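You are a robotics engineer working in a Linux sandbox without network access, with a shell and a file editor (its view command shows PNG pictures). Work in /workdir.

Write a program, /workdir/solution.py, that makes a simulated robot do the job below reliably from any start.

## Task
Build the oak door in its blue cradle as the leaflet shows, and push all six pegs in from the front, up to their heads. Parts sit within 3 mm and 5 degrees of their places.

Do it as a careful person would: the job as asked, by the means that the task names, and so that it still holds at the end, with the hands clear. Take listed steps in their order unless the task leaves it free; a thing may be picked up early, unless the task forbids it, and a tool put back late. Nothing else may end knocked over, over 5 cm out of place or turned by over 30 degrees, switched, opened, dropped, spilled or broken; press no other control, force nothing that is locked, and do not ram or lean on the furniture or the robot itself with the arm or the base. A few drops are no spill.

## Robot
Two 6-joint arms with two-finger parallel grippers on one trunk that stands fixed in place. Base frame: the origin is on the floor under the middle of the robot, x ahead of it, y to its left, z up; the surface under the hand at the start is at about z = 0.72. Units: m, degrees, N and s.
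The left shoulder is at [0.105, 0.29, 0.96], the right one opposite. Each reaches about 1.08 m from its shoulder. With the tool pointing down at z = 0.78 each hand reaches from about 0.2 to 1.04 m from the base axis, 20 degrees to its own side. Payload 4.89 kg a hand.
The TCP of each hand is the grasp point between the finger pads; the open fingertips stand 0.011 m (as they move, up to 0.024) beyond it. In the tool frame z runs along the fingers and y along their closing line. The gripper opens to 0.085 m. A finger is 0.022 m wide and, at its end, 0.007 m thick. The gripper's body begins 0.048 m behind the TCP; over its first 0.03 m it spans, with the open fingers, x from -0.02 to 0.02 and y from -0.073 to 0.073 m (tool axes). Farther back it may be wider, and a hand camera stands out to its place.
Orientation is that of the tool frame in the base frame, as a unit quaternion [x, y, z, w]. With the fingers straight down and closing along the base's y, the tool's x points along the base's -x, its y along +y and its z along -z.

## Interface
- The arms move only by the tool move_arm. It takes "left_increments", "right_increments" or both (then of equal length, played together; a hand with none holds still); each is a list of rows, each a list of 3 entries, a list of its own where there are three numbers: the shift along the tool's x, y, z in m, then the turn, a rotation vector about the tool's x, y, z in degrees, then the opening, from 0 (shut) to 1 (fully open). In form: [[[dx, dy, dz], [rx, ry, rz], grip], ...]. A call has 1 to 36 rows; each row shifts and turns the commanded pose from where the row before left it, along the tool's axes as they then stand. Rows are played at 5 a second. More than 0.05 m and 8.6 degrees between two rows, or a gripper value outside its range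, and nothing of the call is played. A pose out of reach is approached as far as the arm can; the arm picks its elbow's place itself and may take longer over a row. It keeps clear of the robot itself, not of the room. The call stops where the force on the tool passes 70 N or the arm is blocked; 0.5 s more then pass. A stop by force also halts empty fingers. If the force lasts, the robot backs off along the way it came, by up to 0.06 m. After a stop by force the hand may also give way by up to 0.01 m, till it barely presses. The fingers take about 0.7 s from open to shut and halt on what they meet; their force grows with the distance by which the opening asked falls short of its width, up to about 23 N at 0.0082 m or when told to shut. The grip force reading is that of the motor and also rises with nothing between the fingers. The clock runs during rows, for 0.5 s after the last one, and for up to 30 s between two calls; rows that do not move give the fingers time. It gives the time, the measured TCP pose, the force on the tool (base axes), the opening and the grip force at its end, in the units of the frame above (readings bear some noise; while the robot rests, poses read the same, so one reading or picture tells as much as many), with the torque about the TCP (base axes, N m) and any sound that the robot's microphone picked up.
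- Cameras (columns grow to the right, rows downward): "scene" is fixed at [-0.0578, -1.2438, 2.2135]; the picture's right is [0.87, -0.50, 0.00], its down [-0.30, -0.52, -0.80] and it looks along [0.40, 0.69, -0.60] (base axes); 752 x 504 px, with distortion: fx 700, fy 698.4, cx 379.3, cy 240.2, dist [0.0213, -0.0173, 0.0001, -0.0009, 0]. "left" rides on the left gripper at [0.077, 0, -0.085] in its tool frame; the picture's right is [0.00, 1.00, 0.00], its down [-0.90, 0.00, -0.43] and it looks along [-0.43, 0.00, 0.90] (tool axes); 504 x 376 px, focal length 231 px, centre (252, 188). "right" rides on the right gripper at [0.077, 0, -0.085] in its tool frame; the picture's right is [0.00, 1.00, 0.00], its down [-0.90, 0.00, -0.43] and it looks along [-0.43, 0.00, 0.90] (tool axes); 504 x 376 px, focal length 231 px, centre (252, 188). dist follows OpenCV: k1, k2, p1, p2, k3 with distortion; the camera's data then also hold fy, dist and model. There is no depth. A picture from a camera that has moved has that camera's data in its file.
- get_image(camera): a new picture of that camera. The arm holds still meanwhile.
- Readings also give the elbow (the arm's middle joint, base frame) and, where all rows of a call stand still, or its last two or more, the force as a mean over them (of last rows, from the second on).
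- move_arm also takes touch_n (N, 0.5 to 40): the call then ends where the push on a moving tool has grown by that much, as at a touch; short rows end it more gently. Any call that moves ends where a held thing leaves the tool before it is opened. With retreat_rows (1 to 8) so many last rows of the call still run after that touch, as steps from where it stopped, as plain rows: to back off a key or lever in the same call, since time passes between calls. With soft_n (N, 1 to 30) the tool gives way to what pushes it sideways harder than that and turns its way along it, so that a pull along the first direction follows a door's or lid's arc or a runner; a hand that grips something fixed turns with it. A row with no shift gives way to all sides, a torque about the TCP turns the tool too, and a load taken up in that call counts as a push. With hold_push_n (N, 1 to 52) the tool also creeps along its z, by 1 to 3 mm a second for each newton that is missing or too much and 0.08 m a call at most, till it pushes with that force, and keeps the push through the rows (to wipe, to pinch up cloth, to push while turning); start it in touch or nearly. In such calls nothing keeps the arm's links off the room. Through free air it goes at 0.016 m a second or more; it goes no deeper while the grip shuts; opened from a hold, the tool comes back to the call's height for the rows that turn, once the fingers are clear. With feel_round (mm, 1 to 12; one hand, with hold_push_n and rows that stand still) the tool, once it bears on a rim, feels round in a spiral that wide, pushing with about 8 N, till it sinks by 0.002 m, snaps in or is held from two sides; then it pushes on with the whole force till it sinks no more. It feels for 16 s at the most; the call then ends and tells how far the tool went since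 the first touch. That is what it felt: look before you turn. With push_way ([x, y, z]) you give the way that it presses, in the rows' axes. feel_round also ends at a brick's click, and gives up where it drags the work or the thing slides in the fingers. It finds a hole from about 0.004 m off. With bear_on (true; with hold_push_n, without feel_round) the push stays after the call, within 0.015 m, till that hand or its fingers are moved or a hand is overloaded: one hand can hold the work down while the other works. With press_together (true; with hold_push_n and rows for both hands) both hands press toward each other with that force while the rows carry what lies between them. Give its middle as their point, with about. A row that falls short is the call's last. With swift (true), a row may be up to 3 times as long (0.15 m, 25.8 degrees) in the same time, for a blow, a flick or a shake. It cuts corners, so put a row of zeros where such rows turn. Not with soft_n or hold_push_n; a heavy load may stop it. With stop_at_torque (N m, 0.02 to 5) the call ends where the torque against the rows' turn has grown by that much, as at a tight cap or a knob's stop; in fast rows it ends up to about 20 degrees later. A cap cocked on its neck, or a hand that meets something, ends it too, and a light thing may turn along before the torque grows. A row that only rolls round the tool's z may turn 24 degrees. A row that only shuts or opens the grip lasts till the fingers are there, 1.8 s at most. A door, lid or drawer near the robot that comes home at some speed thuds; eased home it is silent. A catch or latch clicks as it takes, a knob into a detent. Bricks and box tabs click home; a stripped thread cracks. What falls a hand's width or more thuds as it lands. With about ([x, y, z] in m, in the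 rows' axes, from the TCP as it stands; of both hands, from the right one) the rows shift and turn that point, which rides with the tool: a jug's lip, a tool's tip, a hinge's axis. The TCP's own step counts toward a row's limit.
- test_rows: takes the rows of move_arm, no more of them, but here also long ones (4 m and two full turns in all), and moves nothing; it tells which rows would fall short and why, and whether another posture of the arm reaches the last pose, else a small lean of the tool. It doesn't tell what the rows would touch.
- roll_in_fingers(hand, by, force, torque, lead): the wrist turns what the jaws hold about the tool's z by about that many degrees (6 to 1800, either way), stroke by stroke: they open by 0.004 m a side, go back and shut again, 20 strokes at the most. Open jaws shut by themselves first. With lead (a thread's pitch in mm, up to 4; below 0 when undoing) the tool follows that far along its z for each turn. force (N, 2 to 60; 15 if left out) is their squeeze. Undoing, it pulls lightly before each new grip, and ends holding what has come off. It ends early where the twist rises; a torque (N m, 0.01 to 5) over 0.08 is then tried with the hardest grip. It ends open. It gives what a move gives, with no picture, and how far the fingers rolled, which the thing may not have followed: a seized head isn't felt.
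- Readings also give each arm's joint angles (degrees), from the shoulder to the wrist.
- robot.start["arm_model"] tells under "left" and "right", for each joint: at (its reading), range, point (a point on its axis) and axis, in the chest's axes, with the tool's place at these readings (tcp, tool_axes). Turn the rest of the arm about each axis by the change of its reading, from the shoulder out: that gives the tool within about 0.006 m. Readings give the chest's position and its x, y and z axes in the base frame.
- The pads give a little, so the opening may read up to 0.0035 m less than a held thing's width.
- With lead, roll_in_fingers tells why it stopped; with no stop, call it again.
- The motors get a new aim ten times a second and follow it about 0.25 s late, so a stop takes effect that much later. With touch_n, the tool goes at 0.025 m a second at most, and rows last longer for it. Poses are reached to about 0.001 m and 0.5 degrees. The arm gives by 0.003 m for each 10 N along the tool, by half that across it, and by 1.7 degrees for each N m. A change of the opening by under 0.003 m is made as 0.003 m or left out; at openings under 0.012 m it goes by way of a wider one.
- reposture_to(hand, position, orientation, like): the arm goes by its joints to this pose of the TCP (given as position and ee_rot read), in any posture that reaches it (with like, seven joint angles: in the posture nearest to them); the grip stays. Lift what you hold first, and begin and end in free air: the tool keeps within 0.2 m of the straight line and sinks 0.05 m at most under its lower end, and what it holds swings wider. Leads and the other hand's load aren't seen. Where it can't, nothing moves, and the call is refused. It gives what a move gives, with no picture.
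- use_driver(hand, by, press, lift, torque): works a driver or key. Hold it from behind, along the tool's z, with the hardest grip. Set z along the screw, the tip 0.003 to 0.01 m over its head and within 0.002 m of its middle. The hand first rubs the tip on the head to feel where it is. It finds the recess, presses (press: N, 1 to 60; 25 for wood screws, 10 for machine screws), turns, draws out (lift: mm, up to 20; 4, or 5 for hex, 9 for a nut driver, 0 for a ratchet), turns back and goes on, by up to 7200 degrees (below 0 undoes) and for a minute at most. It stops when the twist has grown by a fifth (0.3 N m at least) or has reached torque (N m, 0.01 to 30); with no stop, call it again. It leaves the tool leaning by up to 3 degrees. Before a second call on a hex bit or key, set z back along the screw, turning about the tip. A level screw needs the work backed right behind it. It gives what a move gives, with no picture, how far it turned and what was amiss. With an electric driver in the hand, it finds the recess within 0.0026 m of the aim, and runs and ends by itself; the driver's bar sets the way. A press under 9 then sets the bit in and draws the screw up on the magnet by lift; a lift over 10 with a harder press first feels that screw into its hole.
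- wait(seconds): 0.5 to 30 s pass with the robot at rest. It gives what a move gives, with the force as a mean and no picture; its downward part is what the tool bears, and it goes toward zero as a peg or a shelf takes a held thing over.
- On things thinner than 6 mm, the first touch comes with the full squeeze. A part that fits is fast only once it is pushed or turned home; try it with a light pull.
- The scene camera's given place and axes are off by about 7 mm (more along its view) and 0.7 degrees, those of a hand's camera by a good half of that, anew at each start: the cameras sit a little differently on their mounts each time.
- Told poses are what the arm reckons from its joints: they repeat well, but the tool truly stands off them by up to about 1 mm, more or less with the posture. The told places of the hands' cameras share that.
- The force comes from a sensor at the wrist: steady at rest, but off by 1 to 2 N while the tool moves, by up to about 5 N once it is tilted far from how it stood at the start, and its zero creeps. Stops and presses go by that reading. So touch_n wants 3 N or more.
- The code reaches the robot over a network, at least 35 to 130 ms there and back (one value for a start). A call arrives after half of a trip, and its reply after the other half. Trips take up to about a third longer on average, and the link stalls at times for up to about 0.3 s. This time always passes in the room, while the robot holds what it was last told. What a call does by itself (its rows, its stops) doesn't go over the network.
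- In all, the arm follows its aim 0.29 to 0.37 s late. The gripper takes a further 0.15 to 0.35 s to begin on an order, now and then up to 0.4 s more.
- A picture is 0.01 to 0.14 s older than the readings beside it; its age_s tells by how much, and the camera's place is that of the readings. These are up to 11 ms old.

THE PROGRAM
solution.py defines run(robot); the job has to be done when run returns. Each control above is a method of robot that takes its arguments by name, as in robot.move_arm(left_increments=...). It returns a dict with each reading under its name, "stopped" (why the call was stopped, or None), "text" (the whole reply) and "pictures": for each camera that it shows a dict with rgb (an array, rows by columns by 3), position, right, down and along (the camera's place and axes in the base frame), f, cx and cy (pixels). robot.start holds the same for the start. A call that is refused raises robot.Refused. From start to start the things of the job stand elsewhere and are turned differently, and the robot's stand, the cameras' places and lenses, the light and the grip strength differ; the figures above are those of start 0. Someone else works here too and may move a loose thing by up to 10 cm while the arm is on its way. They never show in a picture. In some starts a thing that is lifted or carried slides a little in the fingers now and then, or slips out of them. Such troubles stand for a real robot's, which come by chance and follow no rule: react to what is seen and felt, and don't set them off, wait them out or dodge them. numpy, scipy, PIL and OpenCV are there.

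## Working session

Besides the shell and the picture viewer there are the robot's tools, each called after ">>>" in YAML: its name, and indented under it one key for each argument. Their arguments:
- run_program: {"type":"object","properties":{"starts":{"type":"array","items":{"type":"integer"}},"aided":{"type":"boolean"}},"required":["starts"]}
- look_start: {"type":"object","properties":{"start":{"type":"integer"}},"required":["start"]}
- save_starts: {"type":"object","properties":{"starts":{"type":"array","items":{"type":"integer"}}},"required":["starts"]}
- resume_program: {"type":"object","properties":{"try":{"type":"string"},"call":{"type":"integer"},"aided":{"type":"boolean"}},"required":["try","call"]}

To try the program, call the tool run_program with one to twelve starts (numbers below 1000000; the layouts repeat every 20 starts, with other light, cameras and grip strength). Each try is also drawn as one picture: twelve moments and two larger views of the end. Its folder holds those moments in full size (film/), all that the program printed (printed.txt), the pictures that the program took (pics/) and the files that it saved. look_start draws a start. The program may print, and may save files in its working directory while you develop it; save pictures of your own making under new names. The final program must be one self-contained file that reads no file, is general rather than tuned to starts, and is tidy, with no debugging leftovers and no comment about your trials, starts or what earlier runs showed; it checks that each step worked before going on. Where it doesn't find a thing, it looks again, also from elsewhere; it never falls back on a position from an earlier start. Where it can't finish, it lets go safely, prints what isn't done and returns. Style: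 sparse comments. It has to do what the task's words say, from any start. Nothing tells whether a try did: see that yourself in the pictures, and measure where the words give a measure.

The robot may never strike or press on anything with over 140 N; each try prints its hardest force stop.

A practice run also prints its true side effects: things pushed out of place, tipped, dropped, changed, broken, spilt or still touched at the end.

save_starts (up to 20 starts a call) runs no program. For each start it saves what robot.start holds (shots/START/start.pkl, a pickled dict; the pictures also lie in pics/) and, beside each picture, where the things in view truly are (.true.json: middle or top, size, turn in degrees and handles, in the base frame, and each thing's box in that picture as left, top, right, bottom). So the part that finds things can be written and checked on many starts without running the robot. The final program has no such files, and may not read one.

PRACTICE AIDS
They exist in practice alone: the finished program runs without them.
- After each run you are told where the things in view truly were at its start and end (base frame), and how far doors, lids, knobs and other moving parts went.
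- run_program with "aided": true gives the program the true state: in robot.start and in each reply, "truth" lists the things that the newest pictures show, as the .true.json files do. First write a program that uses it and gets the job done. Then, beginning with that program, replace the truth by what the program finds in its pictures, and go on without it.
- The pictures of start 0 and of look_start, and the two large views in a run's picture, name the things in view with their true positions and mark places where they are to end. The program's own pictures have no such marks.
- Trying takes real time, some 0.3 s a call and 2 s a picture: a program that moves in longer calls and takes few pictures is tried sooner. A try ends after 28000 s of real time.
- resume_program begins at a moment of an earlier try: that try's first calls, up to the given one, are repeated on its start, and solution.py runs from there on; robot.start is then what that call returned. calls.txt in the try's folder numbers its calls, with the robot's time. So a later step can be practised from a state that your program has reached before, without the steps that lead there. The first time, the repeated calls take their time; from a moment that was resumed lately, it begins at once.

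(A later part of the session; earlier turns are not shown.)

```bash
cd /workdir && cat src/e_find.py src/f_steps.py
```

```text
# ---------------------------------------------------------------- finding things by their colour

CELL = 4
IN_SIGHT = 0.4


def chroma(view):
    r, g, b = np.log(cv2.GaussianBlur(view.image, (0, 0), 1.0) + 4).transpose(2, 0, 1)
    return r - g, g - b


def blue(view, table):
    red, yellow = chroma(view)
    return np.clip((-red - yellow - 0.08) / 0.1, 0, 1)


def oak(view, table):
    """How much redder than the table each pixel is."""
    red, yellow = chroma(view)
    hue = red - 0.75 * yellow
    patch = np.c_[np.mgrid[-280:60:10, -500:500:10].reshape(2, -1).T, np.zeros(3400)]
    patch = apply(table, patch)
    column, row = view.project(patch[view.shows(patch, [])]).round().astype(int).T
    wooden = (red + yellow)[row, column] > 0.15
    if wooden.sum() < 20:
        return np.zeros_like(hue)
    plain_hue = np.percentile(hue[row, column][wooden], 40)
    plain_warmth = np.percentile((red + yellow)[row, column][wooden], 40)
    return np.clip((hue - plain_hue - 0.02) / 0.045, 0, 1) * np.clip((red + yellow - plain_warmth + 0.2) / 0.1, 0, 1)


class Search:
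    """Looks for resting shapes in the space that all views show in one colour."""

    def __init__(self, views, colour, table, area, known=()):
        self.views, self.table, self.known = views, table, list(known)
        self.grid = np.stack(np.meshgrid(*(np.arange(*span(side), CELL) for side in area), 0), -1)[:, :, 0]
        self.colours = [colour(view, table) for view in views]
        self.free = [1 - view.covered(view.hands + self.known) for view in views]

    def exclude(self, body):
        self.known.append(body)
        self.free = [free * (1 - view.covered([body])) for view, free in zip(self.views, self.free)]

    def layer(self, height):
        points, sums = apply(self.table, self.grid + height * Z), 0
        for view, colour, free in zip(self.views, self.colours, self.free):
            sums += cv2.remap(np.dstack([colour * free, free]), view.project(points).astype(np.float32), None, 1)
        return (sums[..., 0] / (sums[..., 1] + 0.4)) ** 3

    def candidates(self, shape, rest, yaws, count=3):
        """The likeliest poses, with their scores, of a shape that rests like this at some of these yaws."""
        lo, hi = np.sort(apply(rest, shape.corners), axis=0)[[0, -1]]
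        heights = np.linspace(lo[2], hi[2], 9)[[2, 4, 6, 7]]
        filled = np.mean([self.layer(h) for h in heights], 0)
        above = self.layer(hi[2] + 14)
        half = np.maximum((hi - lo)[:2] / 2, CELL)
        size = int((norm(half) + 14) / CELL) + 1
        cells = np.dstack(np.meshgrid(*[np.arange(-size, size + 1) * CELL] * 2))
        scores = []
        for yaw in yaws:
            out = (abs(cells @ turn(Z, yaw)[:2, :2]) - half).max(2)
            inside = np.clip(0.5 - out / CELL, 0, 1)
            around = np.clip(2 - abs(out - 8) / CELL, 0, 1)
            inside, around = inside / inside.sum(), around / around.sum()
            scores.append(cv2.filter2D(filled, -1, inside - 0.7 * around) - 0.5 * cv2.filter2D(above, -1, inside))
        best, found = np.max(scores, 0), []
        while len(found) < count and best.max() > 0.03:
            cell = np.unravel_index(best.argmax(), best.shape)
            yaw = yaws[np.argmax([score[cell] for score in scores])]
            found.append((best[cell], self.table @ shift(self.grid[cell]) @ turn(Z, yaw) @ rest))
            best[norm(self.grid - self.grid[cell], axis=2) < 25] = -1
        return found

    def find(self, variants, yaws, reach, count=12):
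        """The best match among variants (shape, resting pose) that all take up the same space, or None."""
        shape, rest = variants[0]
        trials = []
        for filled, pose in self.candidates(shape, rest, yaws, count):
            body = Body(shape, pose)
            trials.append((snap(self.views, body, self.known, lattice((reach, reach))) + 0.2 * filled, body))
        if not trials:
            return None
        body = max(trials, key=lambda trial: trial[0])[1]
        fit(self.views, {body: (4, 4, 4, 1, 1, 2)}, self.known, reaches=COARSE[1:], arm_error=(0.1, 0.02))
        body = max((Body(other, body.pose @ inv(rest) @ pose) for other, pose in variants),
                   key=lambda variant: evidence(self.views, variant, self.known))
        return body if support(self.views, body, self.known)[0] > 0.28 else None


class Hunt:
    """Looks for oak parts that may lie anyhow, in the oak that the known bodies don't account for."""

    def __init__(self, views, table):
        self.views, self.table, self.random = views, table, np.random.default_rng(0)
        self.colours = [oak(view, table) for view in views]
        self.votes, self.masks = [], {}

    def covered(self, view, bodies):
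        for body in bodies:
            if (view, body, body.pose.tobytes()) not in self.masks:
                self.masks[view, body, body.pose.tobytes()] = view.covered([body]) > 0.3
        return np.any([self.masks[view, body, body.pose.tobytes()] for body in bodies], 0)

    def assume(self, known):
        """Each pixel votes for or against a further part; it abstains where a known body may hide one."""
        self.votes = [colour * ~self.covered(view, view.hands + [b for b in known if b.shape in SYMMETRY])
                      - (1 - colour) * ~self.covered(view, view.hands + known)
                      for view, colour in zip(self.views, self.colours)]

    def poll(self, points):
        return [cv2.remap(votes, view.project(points).astype(np.float32), None, cv2.INTER_LINEAR)
                for view, votes in zip(self.views, self.votes)]

    def agreement(self, shape, poses):
        """For each pose, the share of the shape's outline that shows as oak less the share that doesn't."""
        points, areas = shape.skin
        points, total = apply(poses, points), 0
        for view, votes in zip(self.views, self.poll(points)):
            sight = ((view.eye() - poses[:, :3, 3])[:, None] @ poses[:, :3, :3])[:, 0]
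            total += (votes * abs(sight @ areas.T)).sum(1) / norm(sight, axis=1)
        height = points[..., 2].min(1) - self.table[2, 3]
        return 2 * total / (len(self.views) * norm(areas, axis=1).sum()) - np.maximum(-height / 50, height / 2000)

    def within(self, points):
        local = apply(inv(self.table), points)
        return (abs(local) < (360, 600, 300)).all(1) & ~LEAFLET.holds(local - 15 * X).astype(bool)

    def seeds(self, count):
        """Places that show as unaccounted oak from many sides."""
        places = []
        for view, votes in zip(self.views, self.votes):
            pixels = self.random.permutation(np.argwhere(votes > 0.5))[:3000, ::-1]
            rays = np.c_[(pixels - view.centre) / view.focal, np.ones(len(pixels))] @ view.camera()[:3, :3].T
            heights = self.table[2, 3] + 3 + 280 * self.random.random((20, len(rays))) ** 3
            found = view.eye() + rays * ((heights - view.eye()[2]) / rays[:, 2])[..., None]
            places.append(found.reshape(-1, 3)[self.within(found.reshape(-1, 3))])
        places = np.vstack(places + [self.table[:3, 3]])
        scores = np.concatenate([sum(np.minimum(votes, 2 * votes) for votes in self.poll(some[None]))[0]
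                                 for some in np.array_split(places, len(places) // 30000 + 1)])
        best = places[np.argsort(-scores)[:20000]]
        first = np.sort(np.unique(best // 8, axis=0, return_index=True)[1])[:count]
        return np.resize(best[first], (count, 3))

    def climb(self, shape, poses):
        """Lets many guesses wander towards better agreement, dropping the worst as their steps shrink."""
        size, rounds = norm(shape.hi), 36
        for i, step in enumerate(np.geomspace(size / 4, 0.5, rounds)):
            tries = max(14, 700 // len(poses))
            twists = self.random.normal(size=(len(poses) * tries, 6)) * np.repeat((step, np.degrees(step / size)), 3)
            twists[:, 3:] *= np.minimum(size / np.hypot(np.roll(shape.hi, 1), np.roll(shape.hi, 2)), 6)
            moves = twist(twists * (self.random.random(twists.shape) < 0.5)).reshape(len(poses), tries, 4, 4)
            moves[:, 0] = np.eye(4)
            moves[:, 1:4] = moves[:, 1:4] @ QUARTER_TURNS[self.random.integers(24, size=(len(poses), 3))]
            trials = (poses[:, None] @ moves).reshape(-1, 4, 4)
            scores = (self.agreement(shape, trials) + self.within(trials[:, :3, 3])).reshape(len(poses), tries)
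            order = np.argsort(-scores.max(1))[:max(4, int(200 * 0.87 ** i))]
            poses = trials[order * tries + scores[order].argmax(1)]
        return poses[0]

    def find(self, part, known):
        """Moves a part to where it agrees best with the pictures; tells whether they bear that out."""
        self.assume(known)
        guesses = twist(np.c_[self.seeds(200), Rotation.random(200, 0).as_rotvec(degrees=True)])
        guesses[:10] = part.pose
        rivals = [Body(part.shape, self.climb(part.shape, guesses)), Body(part.shape, part.pose)]
        for rival in rivals:
            polish(self.views, rival, known)
        part.pose = max(rivals, key=lambda rival: evidence(self.views, rival, known)).pose
        return support(self.views, part, known)[0] > IN_SIGHT and self.agreement(part.shape, part.pose[None])[0] > -0.02


def polish(views, part, scene):
    """Lays a roughly known part on the edges seen, and turns it the right way round."""
    reach = np.r_[2, 2, 2, np.degrees(2 / np.hypot(np.roll(part.shape.hi, 1), np.roll(part.shape.hi, 2)))]
    twists = np.random.default_rng(0).normal(size=(4000, 6)) * reach
    twists[0] = 0
    for scale in (1, 0.5):
        snap(views, part, scene, scale * twists, part.pose, 0.01)
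    fit(views, {part: tuple(reach)}, scene, reaches=COARSE[2:], arm_error=(0.3, 0.05))
    others, judge = [body for body in scene if body is not part], hollowness if part.shape in HOLLOWS else evidence
    part.pose = max((part.pose @ flip for flip in [np.eye(4)] + HALF_TURNS),
                    key=lambda pose: judge(views, Body(part.shape, pose), others))


# ---------------------------------------------------------------- grips and steps

Grip = namedtuple("Grip", "cost hold width")
Plan = namedtuple("Plan", "cost hand hold width")
UPRIGHT = np.eye(4)
MARGIN = {STILE: 9, END_RAIL: 8, CENTRE_RAIL: 8, PANEL: 7, PEG: 6}


def grip(cost, axis, point, approach, flip, width, depth):
    """Fingers that close along the axis and reach past the point by depth; hold is the part in the tool frame."""
    tcp = point - approach * (fingertip(width) - depth)
    return Grip(cost, inv(frame(tcp, np.cross(axis * flip, approach), axis * flip, approach)), width)


def from_above(axis, lean):
    return apply(turn(axis, lean), -Z)


def grips_through(cost, height, width, depth):
    return [grip(cost + abs(lean) / 20, X, height * Z, from_above(X, lean), flip, width, depth)
            for lean in (0, -12, 12, -24, 24, -35, 35, -45, 45) for flip in SIDES]


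def peg_grip(cost, lean, corner):
    """The leading corner of the pads lies at a point of the head, and the camera sees the tip beyond it."""
    return Grip(cost, shift(-11 * X) @ grip(cost, Y, corner, from_above(Y, lean), 1, 10, 0).hold, 10)


def grips_round(axis, width, points, depth=3):
    across = np.roll(axis, 1)
    return [grip(norm(point) / 60, axis, np.array(point), apply(turn(axis, angle), across), flip, width, depth)
            for point in points for angle in range(0, 360, 15) for flip in SIDES]


def roomy(shape, grips):
    """The grips that keep the palm and knuckles off the part."""
    def room(option):
        balls, fingers = hand_balls(round(option.width))
        return clearance(balls[fingers:, :3], balls[fingers:, 3], [Body(shape, option.hold)])

    return [option for option in grips if room(option) > 3]


RAIL_GRIPS = grips_through(3, 48, 22, 14) + [
    grip(abs(lean + 30) / 20 + (flip < 0) + (height > 50) / 2, Y, height * Z, from_above(Y, lean), flip, 45, 14)
    for lean in range(-70, 31, 10) for flip in SIDES for height in (46, 54)]
PEG_GRIPS = [peg_grip(abs(lean + 26) / 5, lean, -6.5 * X) for lean in (-22, -26, -31, -36)]
PEG_GRIPS += [peg_grip(5, lean, (-4.5, 0, height)) for lean, height in ((-22, 4.4), (-26, 5.8))]

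# Grips with which a part goes to its seat, for a part that faces as the door does.
GRIPS = {shape: roomy(shape, grips) for shape, grips in (
    (STILE, grips_through(0, 7, 22, 14)), (END_RAIL, RAIL_GRIPS), (CENTRE_RAIL, RAIL_GRIPS), (PEG, PEG_GRIPS),
    (PANEL, grips_through(0, 28, 14, 11) + grips_through(0.3, 40, 14, 11) + grips_through(1.5, 63, 7.6, 8)))}


@lru_cache(None)
def any_grips(shape):
    """Grips that only have to lift a part, however it lies."""
    if shape is STILE:
        points = [y * Y for y in (0, -25, 25, -45, 45, -70, 70)]
        return roomy(shape, grips_round(X, 22, points) + grips_round(Z, 45, points))
    if shape is PANEL:
        points = [(0, 0, z) for z in (-30, 30)] + [(0, y, z) for y in (-22, 22) for z in (-30, 0, 30)]
        rim = [(0, y, z) for y in (-52, 0, 52) for z in (-62, 0, 62) if y or z]
        return roomy(shape, grips_round(X, 14, points, 6) + grips_round(X, 7.6, rim, 6))
    if shape is PEG:
        return grips_round(Y, 10, [-11 * X], 2) + grips_round(Z, 10, [-11 * X], 2)
    points, tenons = [z * Z for z in (0, -25, 25, -50, 50)], [z * Z for z in (-80, 80)]
    return roomy(shape, grips_round(X, 22, points) + grips_round(Y, 45, points)
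                 + grips_round(X, 8, tenons) + grips_round(Y, 28, tenons))


class Step:
    """The way runs from where the part is lined up by eye to just before it meets its hosts.

    Sway is how far the hosts give before they bear.
    """

    def __init__(self, name, shape, place, way, hosts=(), facing=UPRIGHT, sway=0):
        self.name, self.shape, self.way, self.hosts, self.facing, self.sway = name, shape, way, hosts, facing, sway
        self.pose, self.out = shift(place) @ facing, way[-1] / norm(way[-1])


def leaflet():
    """The leaflet's stages; the steps within one may be taken in any order."""
    lower = Step("lower stile", STILE, 72.5 * Z, [60 * Z, 41 * Z])
    rails = [Step(f"{name} rail", shape, y * Y + 160 * Z, [53 * Z, 35 * Z], [lower], facing)
             for name, shape, y, facing in zip(("left", "centre", "right"), (END_RAIL, CENTRE_RAIL, END_RAIL), JOINTS,
                                               (UPRIGHT, UPRIGHT, HALF_TURNS[2]))]
    panels = [Step(f"{name} panel", PANEL, y * Y + 159.5 * Z, [147 * Z - 32 * X, 145 * Z - 14 * X, 144 * Z], hosts)
              for name, y, hosts in (("left", PITCH / 2, rails[:2]), ("right", -PITCH / 2, rails[1:]))]
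    upper = Step("upper stile", STILE, 247.5 * Z, [55 * Z, 35 * Z], rails, HALF_TURNS[1])
    pegs = [[Step(f"{row} {name} peg", PEG, y * Y + z * Z - 8.5 * X, [-38 * X, -26 * X], [host], sway=sway)
             for name, y in zip(("left", "centre", "right"), JOINTS)]
            for row, z, host, sway in (("lower", 78, lower, 0), ("upper", 242, upper, 10))]
    return [[lower], [rails[0], rails[2], rails[1]], panels, [upper], *pegs]


STAGES = leaflet()
STEPS = sum(STAGES, [])

# Kinds of part as they are laid out: count, variants (shape, resting pose), yaws, search reach.
STOCK = [
    (2, [(STILE, shift(22.5 * Z) @ HALF_TURNS[1]), (STILE, shift(22.5 * Z))], np.arange(-90, 90, 2), 8),
    (3, [(END_RAIL, shift(103 * Z)), (END_RAIL, shift(103 * Z) @ HALF_TURNS[2])], [0], 20),
    (6, [(PEG_HEAD, shift(33 * Z) @ turn(Y, -4))], [0], 8),
    (2, [(PANEL, shift(78.5 * Z))], [0], 24)]
RACKS = {END_RAIL: RAIL_RACK, CENTRE_RAIL: RAIL_RACK, PANEL: PANEL_RACK, PEG: PEG_BLOCK}

# Each hand's views of the table: the point looked at, heading, dip and distance.
SIGHTS = [[((-70, 230, 60), -75, 45, 380), ((-90, 130, 40), -35, 55, 400),
           ((-80, 0, 30), 0, 68, 390), ((-70, -60, 30), 30, 52, 420)],
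          [((-70, -300, 50), 75, 45, 380), ((-90, -200, 30), 40, 55, 400),
           ((-90, -280, 30), 0, 60, 360), ((-70, -90, 30), 5, 52, 430)]]
WIDER = [[((40, 200, 30), -50, 72, 430), ((-120, 400, 30), -10, 70, 420)],
         [((30, -120, 30), 35, 75, 450), ((-90, -440, 30), -5, 70, 420)]]
NUDGES = sorted(itertools.product((0, -12, 12, -24, 24, -40, 40), (0, -8, 8, -16, 18), (0, 40, 90, 150, 210)),
                key=lambda n: abs(n[0]) / 14 + abs(n[1]) / 8 + n[2] / 60)
```

```bash
cd /workdir && cat src/g_bench.py dev/wrap.py dev/t7.py dev/sum.sh dev/lg.sh
```

```text
# ---------------------------------------------------------------- knowing where things are

class Bench:
    """The two hands and what they have seen of the table."""

    def __init__(self, robot):
        self.robot = robot
        self.hands = left, right = Hand(robot, "left"), Hand(robot, "right")
        left.other, right.other = right, left
        self.cradle = Body(CRADLE, shift(800, 0, 720))
        self.loose, self.racks, self.placed = [], [], {}
        self.seen, self.setbacks, self.random = False, 0, np.random.default_rng(0)

    def holder(self):
        return next((hand for hand in self.hands if hand.load), None)

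    def doubt(self):
        """A random cost, so that a way that keeps failing isn't chosen every time."""
        return self.random.random() * 2 * max(0, self.setbacks - 1)

    def scene(self, *without):
        return [b for b in [self.cradle] + self.loose + self.racks + list(self.placed.values()) if b not in without]

    def obstacles(self, *without):
        shapes = [TABLE, LEAFLET] + [UNSEEN] * (not self.seen)
        return self.scene(*without) + [Body(shape, self.cradle.pose) for shape in shapes]

    def along(self, offset):
        return shift(self.cradle.pose[:3, :3] @ offset)

    def goal(self, step):
        """Where a step's part belongs, given where its hosts were last seen."""
        offsets = []
        for host in step.hosts:
            nearest = apply(inv(host.pose), step.pose[:3, 3] + step.way[-1]).clip(host.shape.lo, host.shape.hi)
            offsets.append(apply(self.placed[host].pose, nearest) - apply(self.cradle.pose @ host.pose, nearest))
        return shift(np.mean(offsets or [0 * X], 0)) @ self.cradle.pose @ step.pose

    def move(self, hand, goal):
        route = hand.route(goal, self.obstacles())
        if route is None and not hand.other.load:
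            aside = hand.other.route(hand.other.rest, self.obstacles())
            if aside:
                hand.other.travel(aside)
                route = hand.route(goal, self.obstacles())
        if route is None:
            raise Trouble(f"the {hand.side} hand has no free way")
        hand.travel(route)

    def park(self, hand):
        if norm(untwist(inv(hand.rest) @ hand.pose)) > 20:
            self.move(hand, hand.rest)
        if self.seen and hand.opening > 25:
            hand.set_opening(20)

    def glance(self, hand, point, heading, dip, distance, through=()):
        """A view of a point past some bodies from about this direction, or None where the hand can't get to any."""
        obstacles = self.obstacles()

        def usable(goal):
            q = hand.chain.joints(goal)
            eye = (goal @ hand.mount.pose)[:3, 3]
            return q is not None and hand.room([q], obstacles) > 16 and not hidden(eye, point[None], through)[0]

        goals = (hand.viewpoint(point, *np.add((heading, dip, distance), more)) for more in NUDGES)
        for goal in itertools.islice(filter(usable, goals), 0, 12, 4):
            route = hand.route(goal, obstacles)
            if route:
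                hand.travel(route)
                return hand.look()
        return None

    def tour(self, sights, veer=0):
        views = []
        for hand, its in zip(self.hands, sights):
            self.park(hand.other)
            views += [self.glance(hand, apply(self.cradle.pose, point), heading + veer, *way) for point, heading, *way in its]
        return [view for view in views if view]

    def spot_cradle(self, views):
        search = Search(views, blue, shift(720 * Z), ((400, 1200), 850))
        found = search.candidates(PLATE, UPRIGHT, np.arange(-90, 90, 3), 1)
        if found:
            self.cradle.pose = found[0][1]
        return bool(found)

    def survey(self):
        views = [hand.look(self.robot.start["pictures"][hand.side]) for hand in self.hands]
        mounts = {hand.mount: (4, 0.4) for hand in self.hands}
        self.spot_cradle(views)
        for veer in (0, 20, -20):
            self.cradle.pose = shift(self.cradle.pose[:3, 3])
            views += self.tour(SIGHTS, veer)
            for hand in self.hands:
                align_mount([view for view in views if view.mount is hand.mount])
            self.spot_cradle(views)
            snap(views, self.cradle, [], lattice((14, 14, 0, 0, 0, 5), (2, 2, 1, 1, 1, 0.5)), self.cradle.pose)
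            fit(views, {self.cradle: (10, 10, 2, 0.02, 0.02, 3), **mounts}, [], reaches=COARSE + FINE)
            if support(views, self.cradle, [])[0] > 0.2:
                break
        else:
            raise Trouble("the cradle isn't in sight")
        search = Search(views, oak, self.cradle.pose, ((-320, 80), (-520, 450)), [self.cradle])
        for count, *kind in STOCK:
            for _ in range(count):
                part = search.find(*kind) or Body(kind[0][0][0], NOWHERE)
                part.shape = PEG if part.shape is PEG_HEAD else part.shape
                search.exclude(part)
                self.loose.append(part)
                if part.shape in RACKS:
                    place = shift((part.pose - self.cradle.pose)[:3, 3]) @ self.cradle.pose
                    self.racks.append(Body(RACKS[part.shape], place))
                    search.known.append(self.racks[-1])
        scene = self.scene()
        max((p for p in self.loose if p.shape is END_RAIL), key=lambda rail: evidence(
            views, Body(CENTRE_RAIL, rail.pose), self.scene(rail)) - evidence(views, rail, scene)).shape = CENTRE_RAIL
        for part in self.loose[:2]:
            snap(views, part, scene, lattice((0, 40), 1), part.pose)
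        fit(views, {self.cradle: (1, 1, 1, 0.02, 0.02, 0.2), **dict.fromkeys(self.loose, (2, 0.5)), **mounts}, scene)
        self.seen = True
        for hand in self.hands:
            hand.brink = apply(self.cradle.pose, -250 * X)[0]
        if any(part.pose[2, 3] < 0 for part in self.loose):
            self.take_stock()

    def measure(self, views, part=None, sigma=None):
        """Fits the door so far, and a part, to some views."""
        loose = {part: sigma} if part else {}
        for step, other in self.placed.items():
            if other.shape is not PEG:
                other.pose, loose[other] = self.cradle.pose @ step.pose, (0.6, 0.8, 0.4, 0.1, 0.4, 0.1)
        fit(views, loose, self.scene(), [self.cradle], COARSE[1:])
        return part and support(views, part, self.scene())[0]

    def withdraw(self, hand):
        if hand.room([hand.angles], self.obstacles()) < 15:
            hand.back_off()
        rise = self.cradle.pose[2, 3] + 300 - hand.pose[2, 3]
        hand.travel(rise > 20 and hand.route(shift(rise * Z) @ hand.pose, self.obstacles()) or [])

    def take_stock(self):
        """Looks the whole table over and finds again whatever has moved."""
        for hand in self.hands:
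            self.withdraw(hand)
        for hand in self.hands:
            self.park(hand)
        self.seen, views, moved = False, [], []
        parts = sorted(self.loose + list(self.placed.values()), key=lambda part: -norm(part.shape.hi))
        for veer in (0, 25):
            views += self.tour([near + far for near, far in zip(SIGHTS, WIDER)], veer)
            hunt, missing = Hunt(views, self.cradle.pose), []
            for part in parts:
                if support(views, part, self.scene())[0] < IN_SIGHT:
                    (moved if hunt.find(part, self.scene(part)) else missing).append(part)
            if not missing:
                break
        self.seen = True
        for part in moved:
            point = apply(inv(self.cradle.pose), part.pose[:3, 3])
            close = self.tour([[(point, side * heading, 50, 230) for heading in (70, -10)] for side in SIDES])
            polish(views + close, part, self.scene())
        for step, part in list(self.placed.items()):
            if part in missing or part in moved and abs(part.pose - self.cradle.pose @ step.pose)[:3, 3].max() > 4:
                self.loose.append(self.placed.pop(step))
            elif part in moved:
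                part.pose = self.cradle.pose @ step.pose
        for part in missing:
            part.pose = NOWHERE


# ======== development logging
import pickle, traceback, time, os
np.set_printoptions(suppress=True, linewidth=220, precision=2)
_log = open("log.txt", "w"); _n = {"calls": 0, "fit": 0, "job": None, "t0": time.time()}
NM = {STILE: "stile", END_RAIL: "end", CENTRE_RAIL: "centre", PANEL: "panel", PEG: "peg", CRADLE: "cradle"}
def log(*a): print(*a, file=_log, flush=True)
def rel(T):
    return untwist(inv(_n["job"].cradle.pose) @ T)
class Spy:
    def __init__(s, r): s.r = r; s.start = r.start; s.Refused = r.Refused
    def __getattr__(s, k):
        def f(**kw):
            _n["calls"] += 1; rep = getattr(s.r, k)(**kw); _n["rep"] = rep
            if "truth" in rep and k == "get_image": _n["truth"] = rep["truth"]
            return rep
        return f
_play = Hand.play
def play(self, poses, **o):
    try: st = _play(self, poses, **o)
    except Trouble: log("   #%d lost at" % _n["calls"], rel(self.pose)[:3].round(0), _n["rep"]["stopped"], "of", len(poses), "thud" * ("thud" in _n["rep"]["text"])); raise
    rep = _n["rep"]
    snd = [l for l in rep["text"].split("\n") if any(w in l.lower() for w in ("sound", "heard", "click", "thud"))]
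    log("   #%d t%.0f %s n%d" % (_n["calls"], rep["clock"], self.side[0], len(poses)), "at", rel(self.pose)[:3].round(1), "err", (self.pose - poses[-1])[:3, 3].round(1),
        "%.1f°" % norm(untwist(inv(self.pose) @ poses[-1])[3:]), "F", self.force.round(1), "w%.1f" % self.width, o or "", (st or "")[:90], *snd)
    return st
Hand.play = play
def overlay(view, bodies, scene, sc=2):
    im = cv2.resize(view.image.astype(np.uint8)[:, :, ::-1], None, fx=sc, fy=sc, interpolation=cv2.INTER_CUBIC)
    for i, b in enumerate(bodies):
        P, D = view.outline(b, scene)
        a, c = [(view.project(P + q * .25 * D) + .5) * sc - .5 for q in (-1, 1)]
        for p, q in zip(a, c): cv2.line(im, tuple((p * 16).astype(int)), tuple((q * 16).astype(int)), (0, 255, 0) if i == 0 else (255, 255, 0), 1, cv2.LINE_AA, 4)
    return cv2.rotate(im, cv2.ROTATE_180)
SHAPES = {v: k for k, v in list(globals().items()) if isinstance(v, Shape)}
def pack(views, bodies):
    return dict(views=[dict(rgb=v.image.astype(np.uint8), f=v.focal, c=v.centre, side=int(v.mount is _n["job"].hands[1].mount), mount=v.mount.pose, hands=[b.pose for b in v.hands], w=v.widths) for v in views],
                bodies=[(SHAPES.get(b.shape), b.pose) for b in bodies])
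_look = Hand.look
def look(self, *a):
    v = _look(self, *a); v.widths = [round(h.width) for h in (self, self.other)]; return v
Hand.look = look
_fit = fit
def fit(views, loose, scene, anchors=(), *a, **kw):
    job = _n["job"]
    if not job.seen or _n.get("quiet") or len(views) > 3: return _fit(views, loose, scene, anchors, *a, **kw)
    _n["fit"] += 1; before = {b: b.pose for b in list(loose) + [v.hand for v in views]}
    everything = list(dict.fromkeys(list(loose) + list(anchors) + scene)); data = pack(views, everything); data.update(n=len(loose), anchors=len(anchors), sig=list(loose.values()))
    pickle.dump(data, open("fit%03d.pkl" % _n["fit"], "wb"))
    out = _fit(views, loose, scene, anchors, *a, **kw)
    for b in loose:
        if b.shape and b is list(loose)[0]: log("  fit%03d" % _n["fit"], NM.get(b.shape), rel(b.pose).round(1), "moved", np.r_[(b.pose - before[b])[:3, 3], untwist(inv(before[b]) @ b.pose)[3:]].round(1), "sup", np.round([support([v], b, scene) for v in views], 2).tolist())
    if 0: log("         views moved", *[np.r_[(v.hand.pose - before[v.hand])[:3, 3], untwist(inv(before[v.hand]) @ v.hand.pose)[3:]].round(2) for v in views])
    for i, v in enumerate(views): cv2.imwrite("fit%03d_%d.jpg" % (_n["fit"], i), overlay(v, [b for b in list(loose) + list(anchors) if b.shape], list(loose)[:1] + scene))
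    return out
_pick = Job.pick
def pick(self, part, plan):
    G = part.pose @ inv(plan.hold)
    log("== pick", NM[part.shape], plan.hand.side, "giver" * bool(plan.hand.other.load), "cost %.1f w%.0f z" % (plan.cost, plan.width), G[:3, 2], "cam", G[:3, 0], "real %.0fs" % (time.time() - _n["t0"]))
    return _pick(self, part, plan)
Job.pick = pick
_place = Job.place
def place(self, hand, step):
    G = self.goal(step) @ inv(hand.hold); log("== place", step.name, hand.side, "z", G[:3, 2], "cam", G[:3, 0]); return _place(self, hand, step)
Job.place = place
_fif = Job.find_in_fingers
def fif(self, hand, views):
    b = hand.load.pose; pads = hand.pose @ shift((fingertip(hand.width) - 8) * Z); out = _fif(self, hand, views)
    log("  slid", untwist(inv(pads) @ hand.load.pose @ inv(b) @ pads)[[0, 2, 4]].round(1), "views", len(views)); return out
Job.find_in_fingers = fif
_insert = Job.insert
def insert(self, hand, step, aside):
    ok = _insert(self, hand, step, aside); log("  INSERT", step.name, "ok" if ok else "MISS", "goal", rel(self.goal(step))[:3].round(1), "part", rel(hand.load.pose)[:3].round(1)); return ok
Job.insert = insert
_check = Job.check
def check(self, step, part, views):
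    _check(self, step, part, views); log("  CHECK", step.name, "ok" if step in self.placed else "BAD", untwist(inv(self.goal(step)) @ part.pose).round(1))
Job.check = check
def dump_state(job, name):
    st = dict(cradle=job.cradle.pose.tolist(), loose=[(SHAPES[b.shape], b.pose.tolist()) for b in job.loose], racks=[(SHAPES[b.shape], b.pose.tolist()) for b in job.racks],
              placed={s.name: b.pose.tolist() for s, b in job.placed.items()}, call=_n["calls"],
              hands=[dict(mount=h.mount.pose.tolist(), aim=h.aim.tolist(), opening=h.opening, brink=h.brink, load=job.loose.index(h.load) if h.load else None, hold=None if h.hold is None else h.hold.tolist()) for h in job.hands])
    pickle.dump(st, open(name, "wb"))
_advance = Job.advance
def advance(self, step):
    dump_state(self, "state%03d.pkl" % _n["calls"]); return _advance(self, step)
Job.advance = advance
_tour = Job.tour
def tour(self, *a):
    dump_state(self, "state%03d.pkl" % _n["calls"]) if self.loose else None
    v = _tour(self, *a); _n["tours"] = _n.get("tours", 0) + 1; d = pack(v, self.scene()); d["truth"] = _n.get("truth"); pickle.dump(d, open("tour%d.pkl" % _n["tours"], "wb")); return v
Job.tour = tour
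_hfind = Hunt.find
def hfind(self, part, known):
    ok = _hfind(self, part, known); log("  HUNT", NM[part.shape], ok, "tour", _n["tours"], rel(part.pose)[:3].round(0), "up", part.pose[2, :3], "sup %.2f agree %.2f" % (support(self.views, part, known)[0], self.agreement(part.shape, part.pose[None])[0])); return ok
Hunt.find = hfind
def note(name):
    f = getattr(Job, name)
    def g(self, *a, **k):
        log("== " + name, "real %.0fs" % (time.time() - _n["t0"])); out = f(self, *a, **k)
        if out is not None: log("  ", name, "->", out)
        return out
    setattr(Job, name, g)
for name in ("hand_over", "set_down", "take_stock", "looks_seated", "scoop", "drag", "inspect"):
    if hasattr(Job, name): note(name)
DROPS = {} #DROPS
_travel = Hand.travel
def travel(self, route):
    job = _n["job"]; steps = job.due(); key = steps[0].name if steps else None
    if self.load and key in DROPS and key not in _n and len(route) > 1:
        _n[key] = 1
        if _n["rng"].random() < DROPS[key]:
            qs = np.vstack([joint_line(a, b, 1.5)[1:] for a, b in zip(route, route[1:])]); path = [self.aim] + list(self.chain.forward(qs)[0])
            path += list(self.chain.forward([route[-1]] * int(0.15 * len(path)))[0]); k = int(_n["rng"].integers(1, len(path)))
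            self.follow(path[:k + 1], 25); log("  DROP", key, "from", rel(self.load.pose)[:3].round(0))
            part, self.load = self.load, None; self.opening = self.width + 8
            self.follow(path[k:k + 6] + path[min(k + 5, len(path) - 1):][:1], 12); self.play([self.aim] * 5); self.opening = 0; self.play([self.aim] * 4)
            self.load = part; self.mind_load(""); self.load.pose = self.pose @ self.hold
            return self.travel(self.route(self.chain.forward([route[-1]])[0][0], job.obstacles()))
    return _travel(self, route)
Hand.travel = travel
_init = Job.__init__
def init(self, robot): _n["job"] = self; _n["rng"] = np.random.default_rng(int(robot.start["pictures"]["left"]["rgb"].sum())); _init(self, robot)
Job.__init__ = init
_trouble = Trouble.__init__
def trouble(self, *a): log("!! TROUBLE", *a); Exception.__init__(self, *a)
Trouble.__init__ = trouble
_run = run
def run(robot):
    try: _run(Spy(robot))
    except Exception: log(traceback.format_exc()); print(traceback.format_exc()[-300:])
    log("done real %.0fs" % (time.time() - _n["t0"]))
exec(open('/workdir/dev/ld.py').read())
class R: pass
def world(k):
    robot=R(); robot.start=pickle.load(open(f'/workdir/shots/{k}/start.pkl','rb'))
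    job=Job(robot); C=job.cradle.pose=trueC(k); job.seen=True
    for t in json.load(open(f'/workdir/shots/{k}/pics/000_left.true.json'))['things']:
        if 'stile' in t['name']: job.loose.append(Body(STILE,shift(np.array(t['centre'])*1000+.5*Z)@turn(Z,t['yaw']+90)@turn(Y,t['tilt'])))
    for sh,p in [(END_RAIL,(-180,290,103)),(END_RAIL,(-80,290,103)),(CENTRE_RAIL,(20,290,103)),(PANEL,(-50,-320,78.5)),(PANEL,(30,-320,78.5))]+[(PEG,(-149.3,-425+38*i,33)) for i in range(6)]:
        job.loose.append(Body(sh,C@shift(p)@turn(Y,-4*(sh is PEG)))); job.racks.append(Body(RACKS[sh],C@shift(p)))
    for h in job.hands: h.brink=C[0,3]-250
    return job
OUT=[]
def play(self,poses,**o):
    self.aim=self.pose=poses[-1]; q=self.chain.joints(self.pose); self.angles=self.angles if q is None else q
    if self.opening>0: self.width=self.opening
    else: self.width=self.want
    if self.load: self.load.pose=self.pose@self.hold
    if o.get('touch_n') and self.load and self.sj.step_out is not None: pass
Hand.play=play; Hand.look=lambda self,*a: 'view'
snap=lambda *a,**k:1; fit=lambda *a,**k:None; support=lambda *a:(1,1)
Job.measure=lambda *a:1; Job.find_in_fingers=lambda *a:None
_pick=Job.pick
def pick(self,part,plan):
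    plan.hand.want=plan.width; plan.hand.sj=self; self.step_out=None; OUT.append('%s%s%.1f'%('>'*bool(plan.hand.other.load),plan.hand.side[0],plan.cost)); return _pick(self,part,plan)
Job.pick=pick
def insert(self,hand,step,aside): hand.play([self.seat(step,hand.hold)]); return True
Job.insert=insert
_w=Job.witness
def witness(self,hand,step,point):
    v=_w(self,hand,step,point); e=(hand.other.pose@hand.other.mount.pose)[:3,3]-point
    OUT.append('(%.0f %.0f %.0f)'%(np.degrees(np.arctan2(-e[1],-e[0])),np.degrees(np.arcsin(e[2]/norm(e))),norm(e)) if len(v)>1 else '(NONE)'); return v
Job.witness=witness
if __name__=='__main__':
  for k in map(int,sys.argv[1:]):
    job=world(k); t=time.time(); OUT.clear()
    for h in job.hands: job.park(h)
    for step in STEPS:
        OUT.append('|')
        try:
            for _ in range(5):
                if step not in job.placed: job.advance(step)
        except Trouble as e: OUT.append(step.name+' !! '+str(e)); break
    print(k,' '.join(OUT),round(time.time()-t,1),flush=True)
#!/bin/bash
for d in "$@"; do echo "## $d $(tail -1 $d/log.txt)"; grep -v "^    [a-z_~^]" $d/log.txt | awk '/^== pick/{p=$3" "$4; if($5=="giver") print "  handover "p} /slid/{s=$0; gsub(/[\[\]]/," ",s); split(s,a," "); if (a[2]^2+a[3]^2>16||a[4]^2>36) print "  ["p"]" $0} /MISS|BAD|TROUBLE|lost at|Error|Refused|thud|HUNT|DROP|== (set_down|scoop|drag)|seated -> False|stopped in row.*(block|passed)/{print "  ["p"] " $0} /CHECK.* ok/{n++} END{print "  placed",n}' | grep -v "slipped out" | sed 's/  */ /g; s/stopped in row.*measured one//' | cut -c1-130; done
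#!/bin/bash
grep -v "^ *File\|^    [a-z_~^]\|^ *[~^]*$\|^Traceback\|^<run\|^$" $1/log.txt | sed 's/stopped in row \([0-9]*\) ([a-z]* hand): the force on the tool changed.*/TOUCH \1/; s/{.touch_n.: \([0-9]*\)}/t\1/; s/  */ /g' | cut -c1-190
```

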